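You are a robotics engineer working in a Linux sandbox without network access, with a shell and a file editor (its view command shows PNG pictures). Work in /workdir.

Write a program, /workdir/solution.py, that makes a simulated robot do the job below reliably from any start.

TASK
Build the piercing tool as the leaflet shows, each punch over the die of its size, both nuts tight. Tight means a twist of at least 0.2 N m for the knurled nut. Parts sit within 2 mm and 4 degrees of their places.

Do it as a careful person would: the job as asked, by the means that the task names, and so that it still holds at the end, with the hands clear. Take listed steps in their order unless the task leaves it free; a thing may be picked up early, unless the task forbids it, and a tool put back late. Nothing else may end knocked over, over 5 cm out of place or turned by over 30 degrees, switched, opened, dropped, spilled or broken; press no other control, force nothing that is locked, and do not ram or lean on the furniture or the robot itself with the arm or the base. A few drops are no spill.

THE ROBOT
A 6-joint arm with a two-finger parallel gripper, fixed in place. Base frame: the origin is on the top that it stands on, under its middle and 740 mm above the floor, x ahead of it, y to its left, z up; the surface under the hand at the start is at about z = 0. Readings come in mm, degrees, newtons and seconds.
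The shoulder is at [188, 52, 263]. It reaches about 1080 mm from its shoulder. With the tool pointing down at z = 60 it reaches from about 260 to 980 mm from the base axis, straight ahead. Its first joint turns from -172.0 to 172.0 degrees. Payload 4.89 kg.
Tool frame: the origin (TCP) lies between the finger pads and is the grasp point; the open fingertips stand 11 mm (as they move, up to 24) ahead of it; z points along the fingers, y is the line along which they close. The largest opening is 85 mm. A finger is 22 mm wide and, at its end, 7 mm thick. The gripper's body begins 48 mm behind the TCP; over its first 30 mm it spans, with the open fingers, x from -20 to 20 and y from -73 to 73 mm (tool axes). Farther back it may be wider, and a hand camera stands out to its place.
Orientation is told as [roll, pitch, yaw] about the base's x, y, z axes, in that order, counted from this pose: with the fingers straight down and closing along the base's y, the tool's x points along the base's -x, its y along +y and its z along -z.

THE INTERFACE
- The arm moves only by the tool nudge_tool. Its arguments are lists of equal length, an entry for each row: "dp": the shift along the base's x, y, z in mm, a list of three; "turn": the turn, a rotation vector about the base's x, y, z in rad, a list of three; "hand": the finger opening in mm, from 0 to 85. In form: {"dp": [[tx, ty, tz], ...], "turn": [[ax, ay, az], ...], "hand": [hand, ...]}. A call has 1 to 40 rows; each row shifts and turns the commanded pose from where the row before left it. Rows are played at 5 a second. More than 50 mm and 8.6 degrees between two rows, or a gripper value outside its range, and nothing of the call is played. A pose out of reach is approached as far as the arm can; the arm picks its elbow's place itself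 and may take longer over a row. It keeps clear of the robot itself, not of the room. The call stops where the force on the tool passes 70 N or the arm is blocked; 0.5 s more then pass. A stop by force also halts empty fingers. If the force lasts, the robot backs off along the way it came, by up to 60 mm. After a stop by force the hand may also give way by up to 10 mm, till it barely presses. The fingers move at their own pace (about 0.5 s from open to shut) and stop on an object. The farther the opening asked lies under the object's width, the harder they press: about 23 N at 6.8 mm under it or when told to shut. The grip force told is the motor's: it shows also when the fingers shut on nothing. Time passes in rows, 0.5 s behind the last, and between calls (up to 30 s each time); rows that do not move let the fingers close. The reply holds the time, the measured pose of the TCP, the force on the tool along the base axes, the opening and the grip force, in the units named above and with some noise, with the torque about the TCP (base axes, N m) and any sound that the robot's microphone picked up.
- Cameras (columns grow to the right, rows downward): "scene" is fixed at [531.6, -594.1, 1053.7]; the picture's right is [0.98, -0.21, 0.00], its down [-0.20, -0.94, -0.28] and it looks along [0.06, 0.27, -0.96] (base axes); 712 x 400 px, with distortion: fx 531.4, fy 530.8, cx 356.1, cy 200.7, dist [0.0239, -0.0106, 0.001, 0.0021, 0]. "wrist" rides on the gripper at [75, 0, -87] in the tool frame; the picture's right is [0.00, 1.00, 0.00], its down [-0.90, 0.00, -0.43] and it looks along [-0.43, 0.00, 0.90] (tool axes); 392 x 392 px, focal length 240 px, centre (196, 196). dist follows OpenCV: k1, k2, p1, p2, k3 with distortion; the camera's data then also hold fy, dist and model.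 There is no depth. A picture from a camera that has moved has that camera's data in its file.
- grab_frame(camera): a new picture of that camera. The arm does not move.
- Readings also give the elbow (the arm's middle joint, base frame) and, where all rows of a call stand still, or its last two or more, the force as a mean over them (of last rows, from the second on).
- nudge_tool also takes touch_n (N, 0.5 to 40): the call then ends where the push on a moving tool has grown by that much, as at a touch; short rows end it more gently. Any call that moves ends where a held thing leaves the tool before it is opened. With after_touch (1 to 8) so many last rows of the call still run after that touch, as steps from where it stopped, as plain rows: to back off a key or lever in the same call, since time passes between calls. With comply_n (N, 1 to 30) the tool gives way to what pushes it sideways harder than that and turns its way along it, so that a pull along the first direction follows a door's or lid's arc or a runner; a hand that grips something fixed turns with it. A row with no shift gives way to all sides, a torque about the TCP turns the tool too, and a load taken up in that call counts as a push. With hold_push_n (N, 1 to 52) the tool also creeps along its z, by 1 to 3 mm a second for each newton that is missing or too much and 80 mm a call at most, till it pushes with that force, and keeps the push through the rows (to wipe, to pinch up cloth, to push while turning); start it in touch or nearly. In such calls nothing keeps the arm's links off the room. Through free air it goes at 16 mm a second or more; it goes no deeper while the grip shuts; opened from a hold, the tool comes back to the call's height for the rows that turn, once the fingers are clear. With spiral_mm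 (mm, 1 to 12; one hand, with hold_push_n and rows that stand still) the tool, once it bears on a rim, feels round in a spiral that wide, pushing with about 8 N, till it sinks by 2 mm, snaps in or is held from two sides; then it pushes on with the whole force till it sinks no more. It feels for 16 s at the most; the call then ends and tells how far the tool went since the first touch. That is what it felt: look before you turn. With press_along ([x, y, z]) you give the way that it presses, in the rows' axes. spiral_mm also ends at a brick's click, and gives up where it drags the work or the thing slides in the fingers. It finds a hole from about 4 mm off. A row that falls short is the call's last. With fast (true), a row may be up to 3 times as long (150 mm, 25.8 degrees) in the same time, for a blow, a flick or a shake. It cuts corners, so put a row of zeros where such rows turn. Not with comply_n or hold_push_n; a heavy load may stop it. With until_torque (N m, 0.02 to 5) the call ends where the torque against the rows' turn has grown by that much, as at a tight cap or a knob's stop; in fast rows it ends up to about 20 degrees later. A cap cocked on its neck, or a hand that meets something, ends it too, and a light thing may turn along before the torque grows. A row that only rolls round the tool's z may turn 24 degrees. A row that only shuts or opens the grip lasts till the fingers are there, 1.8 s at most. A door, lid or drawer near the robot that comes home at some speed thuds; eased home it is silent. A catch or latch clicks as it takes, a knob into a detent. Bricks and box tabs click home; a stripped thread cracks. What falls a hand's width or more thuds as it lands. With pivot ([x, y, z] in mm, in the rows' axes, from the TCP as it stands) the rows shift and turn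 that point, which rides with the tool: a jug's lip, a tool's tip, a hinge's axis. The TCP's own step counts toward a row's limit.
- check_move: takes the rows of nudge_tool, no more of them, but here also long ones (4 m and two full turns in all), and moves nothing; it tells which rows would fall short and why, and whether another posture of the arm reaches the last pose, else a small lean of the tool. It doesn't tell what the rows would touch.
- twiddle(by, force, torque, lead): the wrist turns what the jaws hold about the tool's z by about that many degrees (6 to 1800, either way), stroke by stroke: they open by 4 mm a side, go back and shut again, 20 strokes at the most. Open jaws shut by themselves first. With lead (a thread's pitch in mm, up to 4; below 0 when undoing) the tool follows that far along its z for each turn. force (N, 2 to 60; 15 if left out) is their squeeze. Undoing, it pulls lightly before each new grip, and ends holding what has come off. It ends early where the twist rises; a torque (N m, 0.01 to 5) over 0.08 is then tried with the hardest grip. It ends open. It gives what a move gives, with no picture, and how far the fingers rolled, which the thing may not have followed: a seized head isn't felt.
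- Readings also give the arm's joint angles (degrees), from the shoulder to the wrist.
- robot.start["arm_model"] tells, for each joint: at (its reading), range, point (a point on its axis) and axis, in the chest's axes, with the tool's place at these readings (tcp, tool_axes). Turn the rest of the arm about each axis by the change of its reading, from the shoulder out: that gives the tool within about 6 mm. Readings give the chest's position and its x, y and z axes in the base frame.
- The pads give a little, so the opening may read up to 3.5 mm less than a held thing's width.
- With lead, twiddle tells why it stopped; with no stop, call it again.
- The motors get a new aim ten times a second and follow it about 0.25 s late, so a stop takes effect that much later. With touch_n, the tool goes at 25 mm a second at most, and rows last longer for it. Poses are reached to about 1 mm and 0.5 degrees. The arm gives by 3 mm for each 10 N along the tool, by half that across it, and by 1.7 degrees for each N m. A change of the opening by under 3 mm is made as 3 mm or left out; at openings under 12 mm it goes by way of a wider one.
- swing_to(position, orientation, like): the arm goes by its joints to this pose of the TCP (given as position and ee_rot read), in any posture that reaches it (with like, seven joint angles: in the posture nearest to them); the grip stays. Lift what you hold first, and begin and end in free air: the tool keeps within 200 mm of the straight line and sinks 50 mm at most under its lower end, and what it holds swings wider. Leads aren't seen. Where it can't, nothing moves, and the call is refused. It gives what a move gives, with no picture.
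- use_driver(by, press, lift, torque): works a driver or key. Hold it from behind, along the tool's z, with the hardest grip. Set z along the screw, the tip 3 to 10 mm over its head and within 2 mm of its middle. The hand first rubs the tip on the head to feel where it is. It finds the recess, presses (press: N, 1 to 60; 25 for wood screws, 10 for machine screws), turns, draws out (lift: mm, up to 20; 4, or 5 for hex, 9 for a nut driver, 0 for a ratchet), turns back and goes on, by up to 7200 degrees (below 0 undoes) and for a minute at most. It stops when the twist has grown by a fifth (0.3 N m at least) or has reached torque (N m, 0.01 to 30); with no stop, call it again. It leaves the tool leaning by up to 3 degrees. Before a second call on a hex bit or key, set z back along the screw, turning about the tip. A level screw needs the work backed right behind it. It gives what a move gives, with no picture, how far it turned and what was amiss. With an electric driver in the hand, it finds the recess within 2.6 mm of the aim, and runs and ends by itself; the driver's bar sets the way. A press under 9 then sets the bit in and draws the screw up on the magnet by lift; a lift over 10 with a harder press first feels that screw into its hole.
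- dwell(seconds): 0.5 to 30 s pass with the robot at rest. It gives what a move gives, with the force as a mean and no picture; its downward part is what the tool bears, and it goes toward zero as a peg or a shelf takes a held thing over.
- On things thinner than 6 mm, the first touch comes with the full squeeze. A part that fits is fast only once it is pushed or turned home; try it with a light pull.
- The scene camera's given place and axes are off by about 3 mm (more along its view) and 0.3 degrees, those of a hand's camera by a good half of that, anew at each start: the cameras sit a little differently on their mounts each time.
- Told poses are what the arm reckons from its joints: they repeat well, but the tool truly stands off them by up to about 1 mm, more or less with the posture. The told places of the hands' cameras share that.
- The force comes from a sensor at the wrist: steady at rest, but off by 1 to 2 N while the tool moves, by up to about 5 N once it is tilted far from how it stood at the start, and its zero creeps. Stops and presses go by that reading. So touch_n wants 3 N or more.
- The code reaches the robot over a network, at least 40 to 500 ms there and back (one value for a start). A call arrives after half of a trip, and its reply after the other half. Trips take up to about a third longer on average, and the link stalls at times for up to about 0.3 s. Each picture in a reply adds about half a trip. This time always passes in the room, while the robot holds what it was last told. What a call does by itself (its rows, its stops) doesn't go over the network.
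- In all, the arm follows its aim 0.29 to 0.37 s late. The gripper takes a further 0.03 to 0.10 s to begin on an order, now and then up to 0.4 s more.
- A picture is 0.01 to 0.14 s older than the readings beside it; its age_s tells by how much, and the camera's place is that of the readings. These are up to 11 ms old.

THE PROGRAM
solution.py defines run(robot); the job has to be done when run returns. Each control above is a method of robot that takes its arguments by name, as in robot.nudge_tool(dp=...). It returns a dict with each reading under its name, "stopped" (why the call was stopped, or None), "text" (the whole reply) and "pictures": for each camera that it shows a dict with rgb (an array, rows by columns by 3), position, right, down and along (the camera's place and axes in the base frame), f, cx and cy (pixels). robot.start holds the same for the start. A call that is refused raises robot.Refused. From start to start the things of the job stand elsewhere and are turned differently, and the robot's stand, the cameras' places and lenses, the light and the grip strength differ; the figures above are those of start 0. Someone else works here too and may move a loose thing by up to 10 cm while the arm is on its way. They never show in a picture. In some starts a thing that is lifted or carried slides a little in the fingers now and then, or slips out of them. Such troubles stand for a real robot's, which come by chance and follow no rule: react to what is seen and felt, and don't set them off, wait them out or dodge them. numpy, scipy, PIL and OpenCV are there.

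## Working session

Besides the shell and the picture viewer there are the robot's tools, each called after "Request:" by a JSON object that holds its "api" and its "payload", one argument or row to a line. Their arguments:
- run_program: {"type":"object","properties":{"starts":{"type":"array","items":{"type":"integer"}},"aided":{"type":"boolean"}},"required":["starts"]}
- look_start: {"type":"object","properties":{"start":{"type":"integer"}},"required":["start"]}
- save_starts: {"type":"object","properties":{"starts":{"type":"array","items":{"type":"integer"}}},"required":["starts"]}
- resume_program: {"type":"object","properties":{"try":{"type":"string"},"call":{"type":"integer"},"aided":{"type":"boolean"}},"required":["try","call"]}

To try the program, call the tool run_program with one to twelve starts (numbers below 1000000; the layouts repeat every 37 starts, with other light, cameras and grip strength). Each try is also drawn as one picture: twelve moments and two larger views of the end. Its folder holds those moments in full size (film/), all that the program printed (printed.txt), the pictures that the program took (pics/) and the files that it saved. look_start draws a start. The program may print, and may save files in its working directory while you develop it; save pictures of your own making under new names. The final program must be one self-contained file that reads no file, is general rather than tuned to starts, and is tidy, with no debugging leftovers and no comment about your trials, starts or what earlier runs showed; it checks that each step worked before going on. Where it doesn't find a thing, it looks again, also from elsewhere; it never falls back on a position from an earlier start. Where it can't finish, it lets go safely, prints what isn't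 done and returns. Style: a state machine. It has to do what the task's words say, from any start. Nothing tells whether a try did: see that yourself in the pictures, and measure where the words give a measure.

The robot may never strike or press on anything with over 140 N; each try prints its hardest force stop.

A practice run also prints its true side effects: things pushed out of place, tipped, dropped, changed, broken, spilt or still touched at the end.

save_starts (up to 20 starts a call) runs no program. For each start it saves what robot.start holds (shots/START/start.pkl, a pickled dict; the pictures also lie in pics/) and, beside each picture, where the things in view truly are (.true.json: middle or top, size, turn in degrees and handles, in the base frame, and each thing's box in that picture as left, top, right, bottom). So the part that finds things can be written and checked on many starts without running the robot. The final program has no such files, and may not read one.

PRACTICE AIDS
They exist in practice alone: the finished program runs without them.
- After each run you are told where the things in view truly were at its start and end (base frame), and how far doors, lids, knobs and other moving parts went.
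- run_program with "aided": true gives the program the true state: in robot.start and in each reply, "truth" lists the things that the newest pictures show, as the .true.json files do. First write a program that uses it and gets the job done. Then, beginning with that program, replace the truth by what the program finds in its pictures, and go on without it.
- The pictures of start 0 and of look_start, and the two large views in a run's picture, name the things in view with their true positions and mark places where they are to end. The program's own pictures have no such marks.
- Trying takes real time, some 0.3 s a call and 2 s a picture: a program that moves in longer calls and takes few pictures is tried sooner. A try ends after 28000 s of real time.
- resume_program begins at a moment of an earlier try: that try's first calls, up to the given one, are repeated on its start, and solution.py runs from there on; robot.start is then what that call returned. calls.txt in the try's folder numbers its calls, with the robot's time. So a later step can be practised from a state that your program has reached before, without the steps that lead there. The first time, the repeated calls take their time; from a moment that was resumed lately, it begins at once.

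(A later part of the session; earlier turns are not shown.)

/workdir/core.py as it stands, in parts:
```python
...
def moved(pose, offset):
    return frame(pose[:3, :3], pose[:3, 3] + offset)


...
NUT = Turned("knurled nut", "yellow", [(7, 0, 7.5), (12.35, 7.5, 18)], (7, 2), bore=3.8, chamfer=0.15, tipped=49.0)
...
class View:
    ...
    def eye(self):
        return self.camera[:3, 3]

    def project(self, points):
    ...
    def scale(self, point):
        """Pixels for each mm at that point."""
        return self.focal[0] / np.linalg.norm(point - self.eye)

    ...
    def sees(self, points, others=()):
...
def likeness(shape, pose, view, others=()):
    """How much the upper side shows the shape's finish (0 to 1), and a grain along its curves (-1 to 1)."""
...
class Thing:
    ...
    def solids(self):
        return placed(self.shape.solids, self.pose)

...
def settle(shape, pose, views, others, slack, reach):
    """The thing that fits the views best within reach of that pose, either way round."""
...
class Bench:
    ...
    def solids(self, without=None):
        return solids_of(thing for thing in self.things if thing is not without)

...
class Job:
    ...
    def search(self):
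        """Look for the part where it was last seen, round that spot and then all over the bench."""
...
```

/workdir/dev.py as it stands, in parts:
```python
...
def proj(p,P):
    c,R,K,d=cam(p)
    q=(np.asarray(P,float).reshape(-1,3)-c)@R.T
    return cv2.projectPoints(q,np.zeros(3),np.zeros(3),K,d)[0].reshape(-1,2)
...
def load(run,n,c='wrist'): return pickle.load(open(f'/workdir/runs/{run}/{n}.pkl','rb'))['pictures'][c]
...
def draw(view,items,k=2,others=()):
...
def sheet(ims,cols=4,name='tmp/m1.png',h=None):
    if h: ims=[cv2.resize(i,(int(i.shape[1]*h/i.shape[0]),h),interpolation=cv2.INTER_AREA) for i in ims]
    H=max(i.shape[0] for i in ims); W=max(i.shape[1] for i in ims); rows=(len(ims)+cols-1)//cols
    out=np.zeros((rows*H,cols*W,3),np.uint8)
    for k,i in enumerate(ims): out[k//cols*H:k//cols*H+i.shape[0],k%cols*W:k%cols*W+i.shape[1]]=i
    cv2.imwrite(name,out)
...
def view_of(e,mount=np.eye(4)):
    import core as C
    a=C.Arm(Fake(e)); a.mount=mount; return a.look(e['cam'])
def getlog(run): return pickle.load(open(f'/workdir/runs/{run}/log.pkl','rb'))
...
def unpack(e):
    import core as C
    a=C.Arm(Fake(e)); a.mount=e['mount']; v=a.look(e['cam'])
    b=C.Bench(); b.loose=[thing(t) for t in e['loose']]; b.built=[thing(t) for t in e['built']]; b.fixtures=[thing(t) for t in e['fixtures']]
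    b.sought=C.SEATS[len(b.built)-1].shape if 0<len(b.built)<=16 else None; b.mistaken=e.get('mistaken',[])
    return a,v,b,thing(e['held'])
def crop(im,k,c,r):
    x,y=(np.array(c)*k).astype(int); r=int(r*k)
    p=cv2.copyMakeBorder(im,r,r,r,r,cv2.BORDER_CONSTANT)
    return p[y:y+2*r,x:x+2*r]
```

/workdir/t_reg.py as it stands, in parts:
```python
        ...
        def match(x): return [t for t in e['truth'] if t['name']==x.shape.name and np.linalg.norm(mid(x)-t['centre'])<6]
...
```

```bash
cd /workdir && cat tr.sh src/zz_dev.py mkres.py dev.py t_show.py; ls runs | tail -30; ls runs/030_start37
```

```text
#!/bin/bash
# tr.sh run from-part to-part [width]
awk -v lo=$2 -v hi=$3 '/^== /{p=$2} p>=lo && p<=hi' runs/$1/trace.txt | grep -v "search.* -$" | grep -v "^  recover" | sed 's/np.float64//g; s/array//g; s/stopped in row/row/; s/  */ /g' | cut -c1-${4:-170}


import pickle, time, sys, traceback
np.set_printoptions(precision=1, suppress=True, linewidth=200)
class Tap:
    def __init__(s, robot):
        s.r = robot; s.start = robot.start; s.Refused = robot.Refused; s.last = robot.start; s.log = []; s.tag = ''; s.n = 0; s.f = open('trace.txt', 'w'); s.job = None; s.moves = []; s.seen = []
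    def say(s, *a):
        print(*a, file=s.f, flush=True)
    def __getattr__(s, name):
        def call(**k):
            s.n += 1
            o = getattr(s.r, name)(**k)
            if name == 'grab_frame':
                j = s.job; T = lambda t: t and (t.shape.name, t.pose.copy(), t.score)
                s.log.append(dict(n=s.n, tag=s.tag, cam=k['camera'], pic=o['pictures'][k['camera']], truth=o.get('truth'), mount=j.arm.mount.copy(),
                    state={a: b for a, b in s.last.items() if a not in ('pictures', 'text', 'truth')}, held=T(j.held), place=j.place, part=T(j.part),
                    mistaken=list(j.bench.mistaken), loose=[T(t) for t in j.bench.loose], built=[T(t) for t in j.bench.built], fixtures=[T(t) for t in j.bench.fixtures]))
            elif name != 'check_move':
                s.last = o
                s.moves.append(dict(n=s.n, tag=s.tag, name=name, args=k, **{a: b for a, b in o.items() if a not in ('pictures', 'truth')}))
                extra = {a: b for a, b in k.items() if a not in ('dp', 'turn', 'hand')}
                heard = [l for l in o['text'].split('\n') if l.startswith('heard')]
                st = (o['stopped'] or '').replace('the force on the tool changed by as much as was asked', 'touch').split('; the commanded')[0]
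                if o['stopped'] or (extra and s.tag != 'pick') or heard:
                    s.say(f"      #{s.n} {name[:5]} {list(extra.values())} pos {o['position']} F {o['ft_force']} o {o['opening']} g {o['grip_force']} {o.get('fingers rolled', '')} | {st[:110]} {heard or ''}")
            elif 'would fall short' in o['text']: s.say('      check', o['text'][:140].replace('\n', ' '))
            return o
        return call

def true_of(tap, thing, pose):
    T = [t for t in (tap.log[-1]['truth'] or []) if t['name'] == thing.shape.name]
    if not T: return ''
    h = STUD_TOP if thing.shape is PUNCH_PLATE else thing.shape.height
    mid = apply(pose, (0, 0, h / 2))
    t = min(T, key=lambda t: np.linalg.norm(mid - t['centre']))
    return f"err {mid - t['centre']} tilt {angle(pose[:3, 2], UP):.1f}/{t['tilt']}"

_located = located; SEEN = []
def located(*a):
    SEEN.append(_located(*a)); return SEEN[-1]

STATES = 'find_bolster find_leaflet calibrate survey next_part approach sight search drag pick stage aim insert release check run_down tighten square recover finish give_up'.split()
def wrap(name):
    f = getattr(Job, name)
    def g(self):
        tap = self.arm.robot; tap.tag = name; n0 = tap.n; before = self.held; del SEEN[:]
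        seen = lambda: ' '.join(f"[{t.shape.name.split()[-1]} {t.score:.2f} {t.pose[:3, 3]}]" for t in SEEN)
        try:
            nxt = f(self)
        except Exception as e:
            tap.say(f"  !! {name} #{n0}-{tap.n} t={tap.last['clock']}: {str(e)[:80]} {seen()}"); raise
        info = ''
        if name == 'next_part': tap.say(f"== {len(self.bench.built)} {self.seat.shape.name if len(self.bench.built) <= 16 else ''} #{tap.n} t={tap.last['clock']}"); return nxt
        if name == 'find_leaflet': info = [(t.pose[:2, 3], round(t.score, 2)) for t in self.bench.fixtures]
        if name == 'calibrate': info = (self.bolster.pose[:3, 3], self.arm.mount[:3, 3])
        if name == 'survey': info = ([round(t.score, 2) for t in self.bench.fixtures], len(self.bench.loose), ' '.join(f'{t.score:.2f}' for t in self.bench.loose))
        if name == 'search': info = '-' if not self.bench.candidates(self.seat.shape) else [(t.middle, round(t.score, 2), true_of(tap, t, t.pose)) for t in self.bench.candidates(self.seat.shape)]
        if name == 'sight': info = f"{self.part.pose[:3, 3]} {self.part.score:.2f} {true_of(tap, self.part, self.part.pose)} lean {angle(self.grip.tool[:3, 2], -UP):.0f} cost {self.grip.cost:.1f}"
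        if name == 'aim' and self.held and tap.log[-1]['n'] > n0:
            d = inverse(before.pose) @ self.held.pose
            info = f"held {self.held.score:.2f} d {self.held.pose[:3, 3] - before.pose[:3, 3]} {angle(d[:3, 2], UP):.1f} {true_of(tap, self.held, self.arm.pose @ self.held.pose)} | {seen()}"
        if name == 'square': info = [(t['name'][:7], t['centre'], t['yaw']) for t in (tap.log[-1]['truth'] or []) if t['name'] in ('punch plate', 'guide pillar')], [(t.pose[:2, 3], round(np.degrees(np.arctan2(t.pose[1, 0], t.pose[0, 0])), 1)) for t in self.bench.built if t.shape in (BOLSTER, PUNCH_PLATE)]
        if name == 'insert': info = f"short {self.carried.pose[2, 3] - self.place[2, 3]:.1f}"
        if name in ('check', 'tighten', 'run_down'): info = f"{seen()} {true_of(tap, SEEN[0], SEEN[0].pose)}"
        if info or name not in ('approach', 'pick', 'release'): tap.say(f"  {name} #{n0}-{tap.n}", info)
        return nxt
    g.__name__ = name; setattr(Job, name, g)
for _n in STATES:
    if hasattr(Job, _n): wrap(_n)

def run(robot):
    t0 = time.time(); tap = Tap(robot); tap.job = Job(tap)
    try: tap.job.run()
    except Exception: traceback.print_exc(); tap.say(traceback.format_exc())
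    tap.say('real', round(time.time() - t0), 'cpu', round(time.process_time()), 'sim', tap.last['clock'])
    pickle.dump(tap.log, open('log.pkl', 'wb')); pickle.dump(tap.moves, open('moves.pkl', 'wb'))
# usage: mkres.py run:n:state[:parts[:x,y]] ...   (n must be a move call)
import sys, json, pickle
out=[]
for a in sys.argv[1:]:
    run,n,state,*rest=a.split(':'); M=pickle.load(open(f'runs/{run}/moves.pkl','rb'))
    m=[m for m in M if m['n']<=int(n)][-1]
    out.append(dict(run=run,n=m['n'],state=state,pos=list(map(float,m['position'])),parts=int(rest[0]) if rest else 0,at=[*map(float,rest[1].split(',')),10] if len(rest)>1 else None))
    print(run,m['n'])
json.dump(out,open('tmp/resume.json','w'))
import numpy as np, cv2, json, pickle
def cam(p):
    R=np.array([p['right'],p['down'],p['along']],float)
    K=np.array([[p['f'],0,p['cx']],[0,p.get('fy',p['f']),p['cy']],[0,0,1.]])
    return np.array(p['position'],float),R,K,np.array(p.get('dist',np.zeros(5)),float)
def back(p,uv,z=0):
    c,R,K,d=cam(p)
    n=cv2.undistortPoints(np.array(uv,float).reshape(-1,1,2),K,d).reshape(-1,2)
    r=np.c_[n,np.ones(len(n))]@R
    return c+r*((z-c[2])/r[:,2])[:,None]
def start(s): return pickle.load(open(f'/workdir/shots/{s}/start.pkl','rb'))
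def proj(p,P):
    c,R,K,d=cam(p)
    q=(np.asarray(P,float).reshape(-1,3)-c)@R.T
    return cv2.projectPoints(q,np.zeros(3),np.zeros(3),K,d)[0].reshape(-1,2)
def rect(p,o,ex,ey,xr,yr,s=6,grid=10):
    xs=np.arange(xr[0],xr[1],1/s); ys=np.arange(yr[1],yr[0],-1/s)
    X,Y=np.meshgrid(xs,ys); P=np.array(o)+X[...,None]*np.array(ex)+Y[...,None]*np.array(ey)
    uv=proj(p,P).reshape(*X.shape,2).astype(np.float32)-0.5
    im=cv2.remap(p['rgb'][...,::-1],uv[...,0],uv[...,1],cv2.INTER_CUBIC)
    if grid:
        for x in np.arange(np.ceil(xr[0]/grid)*grid,xr[1],grid):
            i=int(round((x-xr[0])*s)); cv2.line(im,(i,0),(i,8),(0,0,255),1); cv2.putText(im,str(int(x)),(i-8,20),0,0.35,(0,0,255),1)
            for y in np.arange(np.ceil(yr[0]/grid)*grid,yr[1],grid): cv2.circle(im,(i,int(round((yr[1]-y)*s))),1,(0,0,255),-1)
        for y in np.arange(np.ceil(yr[0]/grid)*grid,yr[1],grid):
            i=int(round((yr[1]-y)*s)); cv2.putText(im,str(int(y)),(2,i+3),0,0.35,(0,0,255),1)
    return im
def load(run,n,c='wrist'): return pickle.load(open(f'/workdir/runs/{run}/{n}.pkl','rb'))['pictures'][c]
import os,glob
STARTS=sorted(int(os.path.basename(d)) for d in glob.glob('/workdir/shots/*') if os.path.exists(d+'/start.pkl'))
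def truth(s):
    T=json.load(open(f'/workdir/shots/{s}/pics/000_scene.true.json'))['things']
    return T
def bolster_truth(s):
    T=truth(s); p=[t for t in T if t['name']=='guide pillar'][0]; a=np.radians(p['yaw'])
    ex=np.array([np.cos(a),np.sin(a),0]); ey=np.array([-np.sin(a),np.cos(a),0])
    return np.array([*p['centre'][:2],0])-200*ex-90*ey,ex,ey
def draw(view,items,k=2,others=()):
    import core as C
    im=cv2.resize(view.rgb[...,::-1].astype(np.uint8),None,fx=k,fy=k,interpolation=cv2.INTER_CUBIC)
    for it in items:
        shape,pose=it[:2]
        P,T,_=C.outline(shape,pose,view,others)
        uv=(view.project(C.apply(pose,P))+0.5)*k-0.5
        for u in uv: cv2.circle(im,(int(round(u[0])),int(round(u[1]))),0 if k<3 else 1,(0,0,255),-1)
        if len(it)>2 and len(uv): cv2.putText(im,it[2],(int(uv[:,0].max())+2,int(uv[:,1].mean())),0,0.45,(255,255,0),1)
    return im
def sheet(ims,cols=4,name='tmp/m1.png',h=None):
    if h: ims=[cv2.resize(i,(int(i.shape[1]*h/i.shape[0]),h),interpolation=cv2.INTER_AREA) for i in ims]
    H=max(i.shape[0] for i in ims); W=max(i.shape[1] for i in ims); rows=(len(ims)+cols-1)//cols
    out=np.zeros((rows*H,cols*W,3),np.uint8)
    for k,i in enumerate(ims): out[k//cols*H:k//cols*H+i.shape[0],k%cols*W:k%cols*W+i.shape[1]]=i
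    cv2.imwrite(name,out)
class Fake:
    def __init__(s,e): s.start=e['state']; s.e=e
    def grab_frame(s,camera): return {'pictures':{camera:s.e['pic']}}
def view_of(e,mount=np.eye(4)):
    import core as C
    a=C.Arm(Fake(e)); a.mount=mount; return a.look(e['cam'])
def getlog(run): return pickle.load(open(f'/workdir/runs/{run}/log.pkl','rb'))
def compare(things,T):
    import core as C
    out=[]; used=set()
    for t in T:
        c=[x for x in things if np.hypot(*(x.pose[:2,3]-t['centre'][:2]))<12]
        if not c: out.append(f"MISSING {t['name']} {t['centre']}"); continue
        x=c[0]; used.add(x); mid=C.apply(x.pose,(0,0,t['size'][2]/2 if 'punch plate'==t['name'] else x.shape.height/2)); e=np.hypot(*(mid[:2]-t['centre'][:2]))
        s=f"{x.score:.2f}"
        bad=x.shape.name!=t['name'] or e>2.0
        if isinstance(x.shape,C.Plate):
            dy=(np.degrees(np.arctan2(x.pose[1,0],x.pose[0,0]))-t['yaw']+180)%360-180
            if x.shape is C.BACKING: dy=(dy+90)%180-90
            tl=C.angle(x.pose[:3,2],C.UP); dz=mid[2]-t['centre'][2]
            bad|=abs(dy)>2 or abs(tl-t['tilt'])>2.5 or abs(dz)>2.5
            if bad: s+=f" dyaw {dy:.0f} tilt {tl:.0f}/{t['tilt']} dz {dz:.1f}"
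        out.append(f"[BAD {t['name']} as {x.shape.name} e{e:.1f} {s}]" if bad else s)
    for x in things:
        if x not in used: out.append(f"EXTRA {x.shape.name} {x.pose[:3,3].round()} {x.score:.2f}")
    return ' '.join(out)
def SHAPE(name):
    import core as C
    return {s.name:s for s in C.PLATES+C.TURNED+[C.BOLSTER,C.HOLDER,C.RAILS,C.LEAFLET,C.UNKNOWN]}[name]
def thing(t):
    import core as C
    return t and C.Thing(SHAPE(t[0]),t[1],t[2])
def unpack(e):
    import core as C
    a=C.Arm(Fake(e)); a.mount=e['mount']; v=a.look(e['cam'])
    b=C.Bench(); b.loose=[thing(t) for t in e['loose']]; b.built=[thing(t) for t in e['built']]; b.fixtures=[thing(t) for t in e['fixtures']]
    b.sought=C.SEATS[len(b.built)-1].shape if 0<len(b.built)<=16 else None; b.mistaken=e.get('mistaken',[])
    return a,v,b,thing(e['held'])
def crop(im,k,c,r):
    x,y=(np.array(c)*k).astype(int); r=int(r*k)
    p=cv2.copyMakeBorder(im,r,r,r,r,cv2.BORDER_CONSTANT)
    return p[y:y+2*r,x:x+2*r]
# usage: t_show.py run:n[:name] ...  -> crops around the named thing (truth) with the current update() result
from dev import *; import core as C, sys
np.set_printoptions(precision=1,suppress=True,linewidth=200)
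ims=[]
for a in sys.argv[1:]:
    run,n,*rest=a.split(':'); e=[e for e in getlog(run) if e['n']==int(n)][0]
    arm,v,b,h=unpack(e)
    if h and e['tag'] in('aim','stage'):
        f=C.in_hand(h,arm.pose,v,False); items=[(f.shape,arm.pose@f.pose,f'{f.score:.2f}')]; c=C.Thing(h.shape,arm.pose@h.pose).middle; r=110
    elif e['tag']=='check':
        s=C.located(C.Thing(b.sought,e['place']),[v],C.SEATED,b.solids()); items=[(s.shape,s.pose,f'{s.score:.2f}')]; c=s.middle; r=110
    else:
        c=thing(e['part']).middle
        if rest:
            T=[t for t in e['truth'] if t['name']==b.sought.name]; c=np.array(T[int(rest[0])]['centre'],float)
        b.update([v],c,60,True); items=[(t.shape,t.pose,f'{t.score:.2f}') for t in b.loose if np.linalg.norm(t.middle-c)<100]; r=110
    print(a,e['tag'],[(i[0].name,C.Thing(*i[:2]).middle,i[1][:3,2].round(2),i[2]) for i in items if i[0] is b.sought],[(t['centre'],t['tilt'],t['yaw']) for t in e['truth'] or [] if t['name']==b.sought.name])
    ims.append(cv2.resize(crop(draw(v,items,3),3,v.project(c),r),(400,400),interpolation=cv2.INTER_AREA))
sheet(ims,4)
023_start17
024_start23
025_start32
026_start23
027_start23
028_start23
029_start18
029_start19
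029_start21
029_start22
029_start25
029_start27
029_start29
029_start30
029_start31
029_start33
029_start34
029_start7
030_start37
030_start44
030_start47
030_start48
030_start49
030_start51
030_start53
030_start57
030_start63
030_start65
030_start69
030_start73
calls.txt
film
film.png
log.pkl
moves.pkl
pics
printed.txt
solution.py
trace.txt
```

```bash
cd /workdir && ./tr.sh 030_start37 15 16 | head -40; echo; ./tr.sh 030_start73 11 11 | head -30
```

```text
== 15 knurled nut #312 t=443.0
 sight #314-315 [ 677.8 -232.4 0. ] 0.87 err [ 0.8 -0.4 0. ] tilt 0.0/0 lean 0 cost 0.0
 #320 nudge [] pos [618.7, -274.6, 150.8] F [-0.4, 0.2, -0.2] o 12.8 g 0.1 | row 5: the held thing left the tool 
 !! aim #318-320 t=454.2: row 5: the held thing left the tool; the commanded pose is now the me 
 search #324-327 [(([ 724.7, -301.3, 9. ]), (0.82), 'err [ 0.7 -0.3 0. ] tilt 0.0/0'), (([ 659.9, -183.9, 9. ]), (0.73), 'err [-0.1 -2.9 -0. ] tilt 0.0/180')]
 sight #329-330 [ 724.7 -301.2 0. ] 0.86 err [ 0.7 -0.2 0. ] tilt 0.0/0 lean 0 cost 0.0
 aim #333-336 held 0.92 d [ 0. -0.1 0.3] 0.0 err [ 0.5 -0. -0.6] tilt 0.2/1 | [plate 0.29 [ 549.2 -329.8 71. ]]
 #339 nudge [7] pos [504.7, -329.8, 136.0] F [-0.8, 0.3, 0.6] o 24.0 g 22.9 | row 10: touch 
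 insert #336-339 short -0.1
 check #342-343 [nut 0.91 [ 504.2 -330. 104.8]] [plate 0.31 [ 549.1 -330.2 71. ]] err [ 1.2 -0. -0.2] tilt 0.0/0
 #347 nudge [6] pos [503.8, -329.9, 135.9] F [-0.7, 0.5, 0.8] o 38.4 g 0.0 | 
 #348 twidd [1800.0, 28.0, 1.0, 0.3] pos [504.2, -329.9, 132.9] F [-0.5, 0.1, 0.1] o 37.6 g 0.1 1100.0 | 
 #349 twidd [811.7818713131576, 28.0, 1.0, 0.3] pos [504.0, -329.4, 130.6] F [-0.8, 0.3, 0.0] o 37.6 g 0.2 812.0 | 
 run_down #343-350 [nut 0.89 [ 504. -330.2 105.1]] err [ 1. -0.2 0.1] tilt 0.0/0
== 16 knurled nut #350 t=617.2
 sight #352-353 [ 661.1 -177.9 -0. ] 0.59 err [ 1.1 3.1 -0. ] tilt 0.0/180 lean 0 cost 0.0
 aim #356-359 held 0.68 d [-5.8 0.1 1.9] 28.4 err [ 1. 2. -2.8] tilt 28.2/179 | [plate 0.35 [ 549.9 -330.1 71. ]]
 aim #359-362 held 0.70 d [-0.1 0.1 0.1] 0.2 err [ 1.7 2.6 -2.1] tilt 0.5/152 | [plate 0.43 [ 550.2 -329.6 71. ]]
 #365 nudge [11] pos [591.0, -339.0, 132.1] F [-2.5, 1.3, 9.8] o 24.8 g 22.5 | 
 insert #362-365 short -4.1
 check #369-370 [nut 0.52 [ 596.8 -329.4 104.8]] [plate 0.26 [ 550.5 -329.5 71. ]] err [0.8 0.6 5.8] tilt 0.0/180
 !! run_down #370-373 t=645.3: the nut is not to be seen on its stud [nut 0.19 [ 596.4 -329.4 105.4]]
 !! run_down #375-378 t=649.6: the nut is not to be seen on its stud [nut 0.20 [ 596.5 -329.5 105.5]]
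 !! run_down #380-383 t=653.7: the nut is not to be seen on its stud [nut 0.20 [ 596.4 -329.4 105.2]]
 !! run_down #385-388 t=657.8: the nut is not to be seen on its stud [nut 0.14 [ 596.7 -329.5 105.2]]
 !! run_down #390-393 t=661.9: the nut is not to be seen on its stud [nut 0.17 [ 596.5 -329.5 105.3]]
 !! run_down #395-398 t=666.0: the nut is not to be seen on its stud [nut 0.17 [ 596.6 -329.5 105.1]]
 !! run_down #400-403 t=670.0: the nut is not to be seen on its stud [nut 0.21 [ 596.3 -329.4 105.4]]
 !! run_down #405-408 t=674.1: the nut is not to be seen on its stud [nut 0.20 [ 596.7 -329. 103.9]]
 !! run_down #410-413 t=678.2: the nut is not to be seen on its stud [nut 0.16 [ 596.5 -329.4 105.1]]
 !! run_down #415-418 t=682.3: the nut is not to be seen on its stud [nut 0.20 [ 596.8 -329. 103.9]]
 !! run_down #420-423 t=686.3: the nut is not to be seen on its stud [nut 0.19 [ 596.4 -329.5 105.4]]
 !! run_down #425-428 t=690.4: the nut is not to be seen on its stud [nut 0.19 [ 596.5 -329.5 105.4]]
 !! run_down #430-433 t=694.5: the nut is not to be seen on its stud [nut 0.20 [ 596.4 -329.5 105.4]]
 !! run_down #435-438 t=698.6: the nut is not to be seen on its stud [nut 0.16 [ 596.8 -329.1 104.1]]
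 !! run_down #440-443 t=702.6: the nut is not to be seen on its stud [nut 0.20 [ 596.3 -329.4 105.3]]
 !! run_down #445-448 t=706.6: the nut is not to be seen on its stud [nut 0.19 [ 596.5 -329.5 105.4]]
 !! run_down #450-453 t=710.7: the nut is not to be seen on its stud [nut 0.16 [ 596.5 -329.5 105.2]]
 !! run_down #455-458 t=714.8: the nut is not to be seen on its stud [nut 0.16 [ 596.7 -329.4 105. ]]
 !! run_down #460-463 t=718.8: the nut is not to be seen on its stud [nut 0.19 [ 596.5 -329.5 105.3]]

== 11 small punch #237 t=366.6
 sight #239-240 [ 52.9 250.3 4. ] 0.57 err [-0.1 -0.7 -0.5] tilt 0.0/0 lean 10 cost 6.9
 check would fall short: row 2, 3, 4, 5 (row 2: the arm would meet the robot's body; short by 16.0 mm and 0.0 degrees; another posture of the arm r
 check would fall short: row 2, 3, 4, 5 (row 2: the arm would meet the robot's body; short by 16.0 mm and 0.0 degrees; another posture of the arm r
 check would fall short: row 2, 3, 4, 5 (row 2: the arm would meet the robot's body; short by 16.0 mm and 0.0 degrees; another posture of the arm r
 check would fall short: row 2, 3, 4, 5 (row 2: the arm would meet the robot's body; short by 16.0 mm and 0.0 degrees; another posture of the arm r
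 check would fall short: row 2, 3, 4, 5, 6, 7, 8 (row 2: the arm would meet the robot's body; short by 16.0 mm and 0.0 degrees; another posture of 
 check would fall short: row 2, 3, 4, 5 (row 2: the arm would meet the robot's body; short by 16.0 mm and 0.0 degrees; another posture of the arm r
 check would fall short: row 2, 3, 4, 5, 6, 7, 8 (row 2: the arm would meet the robot's body; short by 16.0 mm and 0.0 degrees; another posture of 
 check would fall short: row 2, 3, 4, 5, 6, 7, 8, 9 (row 2: the arm would meet the robot's body; short by 16.0 mm and 0.0 degrees; another posture 
 check would fall short: row 2, 3, 4, 5, 6, 7, 8, 9, 10 (row 2: the arm would meet the robot's body; short by 16.0 mm and 0.0 degrees; another post
 check would fall short: row 2, 3, 4, 5, 6, 7 (row 2: the arm would meet the robot's body; short by 16.0 mm and 0.0 degrees; another posture of the
 check would fall short: row 2, 3, 4, 5 (row 2: the arm would meet the robot's body; short by 16.0 mm and 0.0 degrees; another posture of the arm r
 check would fall short: row 2, 3, 4, 5, 6, 7, 8, 9 (row 2: the arm would meet the robot's body; short by 16.0 mm and 0.0 degrees; another posture 
 check would fall short: row 2, 3, 4, 5 (row 2: the arm would meet the robot's body; short by 16.0 mm and 0.0 degrees; another posture of the arm r
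 !! aim #243-256 t=377.6: there is no clear way with the small punch 
 check would fall short: row 2, 3, 4, 5 (row 2: the arm would meet the robot's body; short by 16.0 mm and 0.0 degrees; another posture of the arm r
 check would fall short: row 2, 3, 4, 5 (row 2: the arm would meet the robot's body; short by 16.0 mm and 0.0 degrees; another posture of the arm r
 check would fall short: row 2, 3, 4, 5 (row 2: the arm would meet the robot's body; short by 16.0 mm and 0.0 degrees; another posture of the arm r
 check would fall short: row 2, 3, 4, 5 (row 2: the arm would meet the robot's body; short by 16.0 mm and 0.0 degrees; another posture of the arm r
 check would fall short: row 2, 3, 4, 5, 6, 7, 8 (row 2: the arm would meet the robot's body; short by 16.0 mm and 0.0 degrees; another posture of 
 check would fall short: row 2, 3, 4, 5 (row 2: the arm would meet the robot's body; short by 16.0 mm and 0.0 degrees; another posture of the arm r
 check would fall short: row 2, 3, 4, 5, 6, 7, 8 (row 2: the arm would meet the robot's body; short by 16.0 mm and 0.0 degrees; another posture of 
 check would fall short: row 2, 3, 4, 5, 6, 7, 8, 9 (row 2: the arm would meet the robot's body; short by 16.0 mm and 0.0 degrees; another posture 
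 check would fall short: row 2, 3, 4, 5, 6, 7, 8, 9, 10, 11 (row 2: the arm would meet the robot's body; short by 16.0 mm and 0.0 degrees; another 
 check would fall short: row 2, 3, 4, 5, 6, 7 (row 2: the arm would meet the robot's body; short by 16.0 mm and 0.0 degrees; another posture of the
 check would fall short: row 2, 3, 4, 5 (row 2: the arm would meet the robot's body; short by 16.0 mm and 0.0 degrees; another posture of the arm r
 check would fall short: row 2, 3, 4, 5, 6, 7, 8, 9 (row 2: the arm would meet the robot's body; short by 16.0 mm and 0.0 degrees; another posture 
 check would fall short: row 2, 3, 4, 5 (row 2: the arm would meet the robot's body; short by 16.0 mm and 0.0 degrees; another posture of the arm r
 !! aim #258-271 t=387.9: there is no clear way with the small punch 
```

```bash
cd /workdir && cat > t_flip.py <<'E'
from dev import *; import core as C, sys
np.set_printoptions(precision=1,suppress=True,linewidth=200)
ims=[]
L=getlog('030_start37')
for n in (327,330,353,359,362,370,373):
    e=[e for e in L if e['n']==n]
    if not e: print('no',n); continue
    e=e[0]; arm,v,b,h=unpack(e)
    T=[t for t in e['truth'] if t['name']=='knurled nut']
    print(n,e['tag'],[(t['centre'],t['tilt']) for t in T])
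    for t in T:
        if t['tilt']<100: continue
        c=np.array(t['centre'],float)
        items=[]
        if c[2]<20:
          for way in (np.eye(4),C.NUT.flipped):
            pose=C.moved(way,c*(1,1,0))
            s=C.settle(C.NUT,pose,[v],b.solids() if 0 else (),C.LEVEL,7); print('  ',s.pose[:3,3],s.pose[2,2],round(s.score,2)); 
            ims.append(cv2.resize(crop(draw(v,[(s.shape,s.pose)],6),6,v.project(c),32),(300,300),interpolation=cv2.INTER_AREA))
        else:
            ims.append(cv2.resize(crop(draw(v,[],6),6,v.project(c),60),(300,300),interpolation=cv2.INTER_AREA))
sheet(ims,4)
E
./py t_flip.py
```

```text
327 search [([660.0, -181.0, 9.0], 180), ([724.0, -301.0, 9.0], 0)]
   [ 659.9 -183.9   -0. ] 0.9999999999957727 0.73
   [ 661.2 -181.4   18. ] -0.9999999999953282 0.7
330 sight [([660.0, -181.0, 9.0], 180), ([724.0, -301.0, 9.0], 0)]
   [ 660.4 -186.8   -0. ] 0.9999999999562106 0.58
   [ 661. -181.   18.] -0.9999999999896936 0.74
353 sight [([660.0, -181.0, 9.0], 180), ([504.0, -329.0, 109.0], 0)]
   [ 661.1 -177.9   -0. ] 0.9999999999787982 0.59
   [ 661. -181.   18.] -0.9999999999989074 0.61
359 aim [([594.0, -334.0, 138.0], 179), ([504.0, -329.0, 109.0], 0)]
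362 aim [([595.0, -333.0, 140.0], 152), ([504.0, -329.0, 109.0], 0)]
370 check [([596.0, -330.0, 108.0], 180), ([504.0, -329.0, 109.0], 0)]
373 run_down [([596.0, -330.0, 108.0], 180), ([504.0, -329.0, 109.0], 0)]
```

View /workdir/tmp/m1.png

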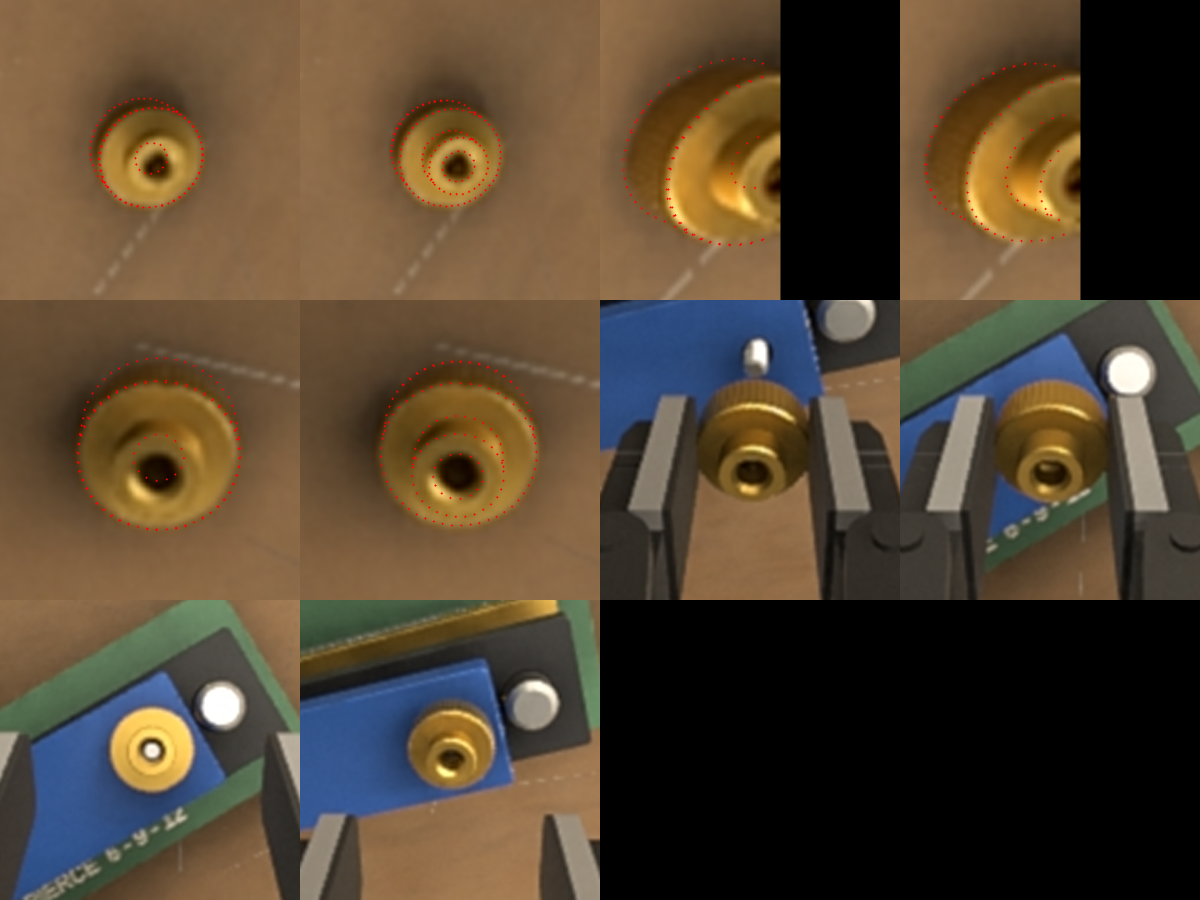

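```bash
cd /workdir && cat > t_flip2.py <<'E'
from dev import *; import core as C, sys, glob, os
np.set_printoptions(precision=2,suppress=True,linewidth=200)
D=[]
for d in sorted(glob.glob('runs/0[23]*')):
    run=os.path.basename(d)
    if int(run[:3])<21 or not os.path.exists(d+'/log.pkl'): continue
    try: L=getlog(run)
    except Exception as x: continue
    for e in L:
        if e['cam']!='wrist' or not e['truth'] or e['tag'] not in('sight','search','survey') or 'mount' not in e: continue
        for t in e['truth']:
            if t['name']=='knurled nut' and t['centre'][2]<12 and (t['tilt']<3 or t['tilt']>177):
                uv=proj(e['pic'],t['centre'])[0]
                if (np.abs(uv-196)<170).all() and (t['tilt']>90 or e['tag']!='survey' and np.random.rand()<0.25 or np.random.rand()<0.1): D.append((run,{k:e[k] for k in('n','tag','cam','pic','state','mount')},t))
print(len(D),sum(t['tilt']>90 for _,_,t in D))
pickle.dump(D,open('tmp/nuts.pkl','wb'))
E
./py t_flip2.py
cat > t_flip3.py <<'E'
from dev import *; import core as C, sys
np.set_printoptions(precision=2,suppress=True,linewidth=200)
D=pickle.load(open('tmp/nuts.pkl','rb')); R=[]
for run,e,t in D:
    v=view_of(e,e['mount']); c=np.array(t['centre'],float)
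    if not v.sees(c[None]+[[12,0,9],[-12,0,9],[0,12,9],[0,-12,9]]).all(): continue
    S=[C.settle(C.NUT,C.moved(way,c*(1,1,0)),[v],(),C.LEVEL,7) for way in (np.eye(4),C.NUT.flipped)]
    R.append((t['tilt']>90,S[0].score,S[1].score,C.likeness(C.NUT,S[0].pose,v)[1],v.scale(c),run,e['n']))
for fl in (0,1):
    A=np.array([r[1:5] for r in R if r[0]==fl]); print(fl,len(A))
    print(' up',np.percentile(A[:,0],[0,2,10,50,90,100]),'flip',np.percentile(A[:,1],[0,10,50,90,98,100]))
    print(' flip-up',np.percentile(A[:,1]-A[:,0],[0,2,10,50,90,98,100]),'grain',np.percentile(A[:,2],[0,2,10,50,90,98,100]))
for r in R:
    if r[0]: print(np.array(r[1:5]),r[5:])
print(sorted([(round(r[2]-r[1],2),round(r[1],2),round(r[4],1),*r[5:]) for r in R if not r[0]])[-8:])
E
./py t_flip3.py
```

```text
377 21
0 232
 up [0.   0.67 0.71 0.8  0.87 0.95] flip [0.   0.28 0.43 0.53 0.56 0.62]
 flip-up [-0.64 -0.6  -0.51 -0.37 -0.26 -0.21  0.  ] grain [-0.1  -0.04 -0.02  0.01  0.09  0.18  0.29]
1 21
 up [0.51 0.51 0.51 0.53 0.59 0.73] flip [0.61 0.66 0.68 0.71 0.72 0.72]
 flip-up [-0.04 -0.03  0.02  0.16  0.18  0.2   0.2 ] grain [0.14 0.19 0.28 0.3  0.35 0.36 0.37]
[0.69 0.67 0.32 0.81] ('022_start24', 611)
[0.54 0.71 0.29 1.31] ('022_start24', 630)
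[0.52 0.69 0.29 1.32] ('022_start24', 635)
[0.52 0.68 0.29 1.32] ('022_start24', 650)
[0.53 0.7  0.35 1.31] ('022_start24', 665)
[0.54 0.71 0.28 1.31] ('022_start24', 680)
[0.51 0.68 0.28 1.32] ('022_start24', 725)
[0.54 0.66 0.34 1.31] ('022_start24', 740)
[0.52 0.68 0.35 1.31] ('022_start24', 755)
[0.51 0.62 0.32 1.31] ('022_start24', 785)
[0.53 0.7  0.35 1.31] ('022_start24', 800)
[0.53 0.71 0.3  1.32] ('022_start24', 830)
[0.54 0.67 0.31 1.32] ('022_start24', 845)
[0.52 0.7  0.3  1.32] ('022_start24', 875)
[0.53 0.69 0.27 1.32] ('022_start24', 890)
[0.55 0.68 0.3  1.32] ('022_start24', 905)
[0.52 0.66 0.37 1.32] ('022_start24', 920)
[0.52 0.72 0.34 1.32] ('022_start24', 935)
[0.51 0.68 0.31 1.32] ('022_start24', 965)
[0.73 0.7  0.29 0.84] ('030_start37', 327)
[0.59 0.61 0.14 1.33] ('030_start37', 353)
[(np.float64(-0.21), np.float64(0.69), np.float64(0.7), '022_start11', 361), (np.float64(-0.21), np.float64(0.69), np.float64(1.0), '022_start35', 124), (np.float64(-0.21), np.float64(0.72), np.float64(0.7), '022_start23', 377), (np.float64(-0.21), np.float64(0.75), np.float64(0.8), '030_start47', 73), (np.float64(-0.2), np.float64(0.74), np.float64(0.7), '027_start23', 394), (np.float64(-0.19), np.float64(0.69), np.float64(0.8), '029_start31', 63), (np.float64(-0.18), np.float64(0.63), np.float64(0.8), '030_start53', 133), (np.float64(0.0), np.float64(0.0), np.float64(0.7), '030_start53', 346)]
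```

```bash
cd /workdir && cat > t_checks.py <<'E'
import re,glob,collections,numpy as np
D=collections.defaultdict(list)
for f in sorted(glob.glob('runs/0[123]*/trace.txt')):
    if int(f[5:8])<18: continue
    p=None
    for l in open(f):
        m=re.match(r'== (\d+) (.*) #',l)
        if m: p=m[2]
        m=re.match(r'  (check|run_down|tighten) #\d+-(\d+) (.*)',l)
        if m:
            sc=re.findall(r'\[(\w+) ([\d.]+) ',m[3]); 
            if m[1]=='check': s=float(sc[-2][1]) if len(sc)>1 else float(sc[0][1])
            else: s=float(sc[0][1])
            t=re.search(r'tilt [\d.]+/(\d+)',l)
            D[(p if m[1]=='check' else m[1])].append((s,f[5:-10],m[2],t and int(t[1])))
for k,v in D.items():
    v.sort(); print(k,len(v),np.percentile([x[0] for x in v],[10,50,90]).round(2),[(x[0],x[1][:3]+x[1][9:],x[2],x[3]) for x in v[:6]])
E
./py t_checks.py
```

```text
guide pillar 89 [0.6  0.68 0.73] [(0.34, '02216', '90', 90), (0.56, '02918', '86', 0), (0.57, '0184', '131', 0), (0.58, '02918', '102', 0), (0.58, '02927', '102', 0), (0.59, '02226', '114', None)]
small die bush 40 [0.61 0.68 0.76] [(0.39, '02215', '116', 0), (0.58, '03065', '121', 0), (0.59, '02922', '189', 0), (0.6, '02226', '136', None), (0.61, '03037', '119', 0), (0.63, '0181', '125', 0)]
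medium die bush 40 [0.62 0.69 0.8 ] [(0.46, '02931', '242', 24), (0.5, '02925', '209', 34), (0.52, '02250', '163', 180), (0.62, '02226', '152', None), (0.62, '02922', '233', 180), (0.63, '02211', '168', 180)]
large die bush 36 [0.64 0.74 0.81] [(0.36, '02929', '168', 42), (0.45, '02215', '212', 0), (0.63, '02226', '183', None), (0.64, '02918', '218', 0), (0.64, '03065', '153', 0), (0.65, '0181', '167', 0)]
die plate 35 [0.79 0.83 0.92] [(0.54, '02933', '536', 5), (0.79, '01810', '177', 0), (0.79, '0186', '179', 0), (0.79, '02223', '281', 0), (0.79, '02250', '244', 0), (0.79, '03044', '170', 0)]
stripper plate 33 [0.79 0.82 0.94] [(0.73, '03063', '181', 0), (0.74, '02226', '215', 0), (0.77, '0186', '195', 0), (0.79, '02223', '297', 0), (0.79, '02235', '185', 0), (0.79, '02250', '260', 0)]
die spring 62 [0.51 0.59 0.65] [(0.41, '0186', '230', 0), (0.41, '02226', '231', 0), (0.45, '02921', '309', 0), (0.49, '03065', '220', 0), (0.5, '0188', '225', 0), (0.5, '03037', '232', 0)]
punch plate 27 [0.73 0.77 0.79] [(0.66, '02226', '284', 0), (0.73, '02918', '314', 0), (0.73, '02922', '501', 0), (0.73, '03048', '228', 0), (0.74, '03049', '231', 0), (0.74, '03057', '231', 0)]
small punch 25 [0.57 0.66 0.83] [(0.48, '02918', '330', 0), (0.54, '03069', '344', 0), (0.57, '0181', '263', 0), (0.57, '02934', '286', 0), (0.6, '03065', '252', 0), (0.61, '02226', '300', 0)]
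medium punch 25 [0.59 0.71 0.83] [(0.56, '0181', '279', 0), (0.59, '0189', '271', 0), (0.59, '02918', '346', 0), (0.59, '03065', '268', 0), (0.63, '02934', '302', 0), (0.64, '02930', '536', 0)]
large punch 25 [0.59 0.71 0.85] [(0.58, '02918', '362', 0), (0.59, '0181', '295', 0), (0.59, '02226', '332', 0), (0.6, '03049', '349', 0), (0.63, '03057', '279', 0), (0.65, '03065', '284', 0)]
backing plate 24 [0.71 0.8  0.85] [(0.68, '0181', '311', 0), (0.69, '03069', '408', 0), (0.7, '03049', '365', 0), (0.72, '0189', '307', 0), (0.73, '02934', '334', 0), (0.73, '03057', '295', 0)]
knurled nut 47 [0.64 0.74 0.9 ] [(0.52, '03037', '370', 180), (0.56, '02918', '394', 0), (0.61, '0181', '348', 0), (0.62, '03065', '316', 0), (0.63, '03049', '381', 0), (0.64, '0189', '341', 0)]
run_down 31 [0.67 0.75 0.89] [(0.64, '0181', '356', 0), (0.64, '03065', '324', 0), (0.67, '0181', '402', 0), (0.67, '0189', '349', 0), (0.68, '0182', '394', 0), (0.68, '0184', '437', 0)]
tighten 59 [0.65 0.75 0.8 ] [(0.42, '0189', '388', 0), (0.49, '03065', '391', 0), (0.51, '0181', '414', 0), (0.55, '03049', '458', 0), (0.57, '03069', '467', 0), (0.63, '0214', '461', 0)]
None 3 [0.77 0.91 0.93] [(0.73, '02823', '247', 180), (0.91, '02532', '134', None), (0.94, '02317', '267', 0)]
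```

```bash
cd /workdir && ./tr.sh 030_start53 4 4 | head -40; echo; ./tr.sh 030_start51 12 12 200 | grep -v "check would" | head -70
```

```text
== 4 medium die bush #108 t=176.5
 !! approach #108-108 t=176.5: the medium die bush is out of reach 
 search #110-113 [(([1061.6, -221.1, 8.5]), (0.66), 'err [-0.4 -0.1 -0.5] tilt 0.0/0')]
 !! drag #113-113 t=184.8: there is no clear way for the hand 
 search #115-118 [(([1062. , -220.9, 8.5]), (0.64), 'err [ 0. 0.1 -0.5] tilt 0.0/0')]
 !! approach #118-118 t=192.5: the medium die bush is out of reach 
 search #120-123 [(([1061.9, -221.1, 8.5]), (0.62), 'err [-0.1 -0.1 -0.5] tilt 0.0/0')]
 !! drag #123-123 t=198.3: there is no clear way for the hand 
 search #125-128 [(([1062. , -221.1, 8.5]), (0.72), 'err [ 0. -0.1 -0.5] tilt 0.0/0')]
 !! approach #128-128 t=211.7: the medium die bush is out of reach 
 search #139-142 [(([1061.9, -220.7, 8.5]), (0.73), 'err [-0.1 0.3 -0.5] tilt 0.0/0')]
 !! drag #142-142 t=231.9: there is no clear way for the hand 
 search #179-182 [(([ 652.8, -108.1, 8.5]), (0.37), 'err [-409.2 112.9 -0.5] tilt 90.0/0')]
 !! sight #184-185 t=310.7: the medium die bush is not as it was 
 search #190-193 [(([ 325.6, -345.7, 8.5]), (0.44), 'err [-736.4 -124.7 -0.5] tilt 90.0/0')]
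 !! approach #193-193 t=323.2: the medium die bush is out of reach 
 search #201-204 [(([ 328.5, -283.1, 26.8]), (0.48), 'err [-733.5 -62.1 17.8] tilt 90.0/0')]
 !! approach #204-204 t=365.2: the medium die bush is out of reach 
 search #212-215 [(([ 220. , -197.4, 8.5]), (0.39), 'err [-842. 23.6 -0.5] tilt 0.0/0')]
 !! approach #215-215 t=389.6: the medium die bush is out of reach 
 search #217-220 [(([ 325.1, -196.5, 8.5]), (0.39), 'err [-736.9 24.5 -0.5] tilt 0.0/0')]
 !! approach #220-220 t=404.4: the medium die bush is out of reach 
 search #228-231 [(([ 322. , -196.9, 8.5]), (0.48), 'err [-740. 24.1 -0.5] tilt 90.0/0')]
 !! drag #231-231 t=421.8: there is no clear way for the hand 
 search #236-239 [(([ 331. , -192.7, 26.8]), (0.4), 'err [-731. 28.3 17.8] tilt 90.0/0')]
 !! approach #239-239 t=436.9: the medium die bush is out of reach 
 search #247-250 [(([ 322.5, -195.8, 8.5]), (0.52), 'err [-739.5 25.2 -0.5] tilt 90.0/0')]
 !! approach #250-250 t=456.0: the medium die bush is out of reach 
 search #266-269 [(([ 214.8, -281.5, 8.5]), (0.38), 'err [-847.2 -60.5 -0.5] tilt 90.0/0')]
 !! approach #269-269 t=513.9: the medium die bush is out of reach 
 search #277-280 [(([349.2, -95.2, 8.5]), (0.37), 'err [-712.8 125.8 -0.5] tilt 90.0/0')]
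 !! sight #282-283 t=570.3: the medium die bush is not as it was 
 !! search #311-311 t=632.2: the medium die bush is not to be seen 
 search #316-319 [(([ 329.6, -283.4, 29.1]), (0.5), 'err [-732.4 -62.4 20.1] tilt 90.0/0')]
 !! sight #321-322 t=692.5: the medium die bush is not as it was 
 !! search #352-352 t=748.4: the medium die bush is not to be seen 
 give_up #352-353 
real 1038 cpu 310 sim 751.3

== 12 medium punch #281 t=430.7
 sight #283-284 [ 686.4 -216.7 0. ] 0.60 err [ 0.4 0.3 -0.5] tilt 0.0/0 lean 0 cost 1.7
 #289 nudge [] pos [650.6, -237.5, 185.0] F [1.1, 0.1, -0.7] o 3.6 g 0.0 | row 5: the held thing left the tool 
 !! aim #287-289 t=442.4: row 5: the held thing left the tool; the commanded pose is now the me 
 search #293-296 [(([ 682.9, -248.7, 6.4]), (0.52), 'err [-0.1 0.3 0.4] tilt 86.0/86')]
 !! approach #296-296 t=449.5: the medium punch is out of reach 
 search #298-301 [(([ 682.8, -248.9, 6.4]), (0.46), 'err [-0.2 0.1 0.4] tilt 86.0/86')]
 #304 nudge [6] pos [683.1, -248.9, 27.0] F [1.1, 0.3, -0.4] o 66.8 g 0.0 | 
 #305 nudge [4] pos [682.9, -248.9, 20.9] F [0.8, -0.2, -0.2] o 66.8 g 0.0 | 
 #307 nudge [10] pos [662.3, -171.5, 21.1] F [1.0, -1.4, 3.2] o 53.6 g 32.7 | 
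 drag #301-309 
 search #309-312 [(([ 657.2, -170.8, 6.4]), (0.4), 'err [-0.8 0.2 0.4] tilt 86.0/86')]
 sight #314-315 [ 659.6 -144.2 4.5] 0.58 err [-1. 0.5 0.4] tilt 86.0/86 lean 4 cost 65.4
 #324 nudge [4] pos [631.6, -177.9, 26.5] F [0.9, 0.2, -0.1] o 14.8 g 33.2 | row 20: touch 
 stage #318-327 
 sight #329-330 [ 630.2 -123.7 4.5] 0.54 err [-0.7 -0.1 0.4] tilt 86.0/86 lean 4 cost 64.8
 #339 nudge [4] pos [631.0, -177.8, 26.5] F [0.7, 0.6, 0.1] o 14.8 g 33.3 | row 20: touch 
 stage #333-342 
 sight #344-345 [ 630. -123.7 4.5] 0.55 err [-0.8 -0.1 0.4] tilt 86.0/86 lean 4 cost 64.8
 #354 nudge [4] pos [629.7, -178.4, 26.8] F [0.8, 0.6, 0.2] o 14.8 g 33.4 | row 20: touch 
 stage #348-357 
 sight #359-360 [ 630.1 -123.4 4.5] 0.59 err [-0.4 0.1 0.4] tilt 86.0/86 lean 4 cost 64.8
 #369 nudge [4] pos [630.4, -178.1, 26.7] F [0.9, 0.6, 0.0] o 14.8 g 32.5 | row 20: touch 
 stage #363-372 
 sight #374-375 [ 630.2 -123.5 4.6] 0.52 err [-1.2 0.1 0.4] tilt 86.0/86 lean 4 cost 64.8
 #384 nudge [4] pos [630.3, -178.5, 27.0] F [1.1, 0.7, 0.0] o 14.8 g 33.1 | row 19: touch 
 stage #378-387 
 sight #389-390 [ 630.2 -123.5 4.6] 0.56 err [-0.3 0.1 0.4] tilt 86.0/86 lean 4 cost 64.8
 #399 nudge [4] pos [630.4, -178.2, 27.0] F [0.6, 0.7, 0.5] o 14.8 g 32.9 | row 20: touch 
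 stage #393-402 
 sight #404-405 [ 630.3 -123.9 4.5] 0.54 err [-1. 0.7 0.4] tilt 86.0/86 lean 4 cost 64.8
 #414 nudge [4] pos [630.4, -178.5, 27.1] F [0.6, 0.3, 0.5] o 14.8 g 32.3 | row 20: touch 
 stage #408-417 
 sight #419-420 [ 629.9 -124.2 4.5] 0.54 err [-0.3 0.3 0.3] tilt 86.0/86 lean 4 cost 64.8
 #429 nudge [4] pos [630.9, -177.6, 26.8] F [0.8, 0.4, 0.3] o 14.4 g 32.7 | row 20: touch 
 stage #423-432 
 sight #434-435 [ 630.1 -123.9 4.5] 0.59 err [-0.7 0.7 0.4] tilt 86.0/86 lean 4 cost 64.8
 #444 nudge [4] pos [630.2, -178.6, 27.3] F [1.1, 0.4, 0.2] o 14.8 g 32.8 | row 19: touch 
 stage #438-447 
 sight #449-450 [ 629.6 -123.6 4.6] 0.55 err [-0.6 1. 0.4] tilt 86.0/86 lean 4 cost 64.8
 #459 nudge [4] pos [630.8, -177.3, 26.6] F [1.1, 0.7, 0.1] o 14.8 g 32.8 | row 19: touch 
 stage #453-462 
 sight #464-465 [ 629.9 -123.8 4.5] 0.58 err [-1.1 0.7 0.4] tilt 86.0/86 lean 4 cost 64.7
 #474 nudge [4] pos [629.9, -177.6, 27.4] F [1.3, 0.3, 0.0] o 14.8 g 33.4 | row 20: touch 
 stage #468-477 
 sight #479-480 [ 629.7 -123.5 4.6] 0.55 err [-0.6 0. 0.4] tilt 86.0/86 lean 4 cost 64.8
 #489 nudge [4] pos [629.5, -178.4, 26.9] F [1.1, 0.4, -0.3] o 14.8 g 33.3 | row 20: touch 
 stage #483-492 
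 sight #494-495 [ 629.7 -123.6 4.6] 0.51 err [-0.9 1. 0.4] tilt 86.0/86 lean 4 cost 64.8
 #504 nudge [4] pos [630.9, -177.7, 26.0] F [1.1, 0.3, -0.1] o 14.8 g 32.8 | row 19: touch 
 stage #498-507 
 sight #509-510 [ 629.7 -123.6 4.5] 0.61 err [-0.8 -0. 0.4] tilt 86.0/86 lean 4 cost 64.8
 #519 nudge [4] pos [630.2, -178.3, 27.8] F [0.9, 0.2, -0.2] o 14.8 g 32.5 | row 19: touch 
 stage #513-522 
 sight #524-525 [ 630.6 -123.7 4.6] 0.54 err [-0.8 -0.1 0.4] tilt 86.0/86 lean 4 cost 64.8
 #534 nudge [4] pos [630.9, -178.6, 26.7] F [0.7, 0.2, -0.5] o 14.8 g 33.2 | row 19: touch 
 stage #528-537 
 sight #539-540 [ 630.8 -124. 4.5] 0.55 err [-0.3 0.6 0.4] tilt 86.0/86 lean 4 cost 64.8
 #549 nudge [4] pos [631.1, -178.5, 27.2] F [0.9, 0.3, 0.1] o 14.8 g 32.1 | row 20: touch 
 stage #543-552 
 sight #554-555 [ 630.5 -123.7 4.5] 0.57 err [-0.7 -0.1 0.4] tilt 86.0/86 lean 4 cost 64.8
 #564 nudge [4] pos [630.5, -178.5, 25.8] F [1.2, 0.3, 0.3] o 14.8 g 32.6 | row 20: touch 
 stage #558-567 
 sight #569-570 [ 630.3 -124.2 4.5] 0.52 err [-0.1 0.4 0.4] tilt 86.0/86 lean 4 cost 64.5
 #579 nudge [4] pos [630.9, -178.2, 26.1] F [1.1, 0.0, 0.4] o 14.8 g 32.8 | row 20: touch 
 stage #573-582 
 sight #584-585 [ 630.3 -123.4 4.5] 0.60 err [-0.9 0.2 0.4] tilt 86.0/86 lean 4 cost 64.8
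 #594 nudge [4] pos [630.5, -178.0, 26.7] F [1.0, 0.4, -0.2] o 14.8 g 32.6 | row 20: touch 
 stage #588-597 
 sight #599-600 [ 630.6 -123.6 4.5] 0.57 err [-0.6 -0. 0.4] tilt 86.0/86 lean 4 cost 64.8
```

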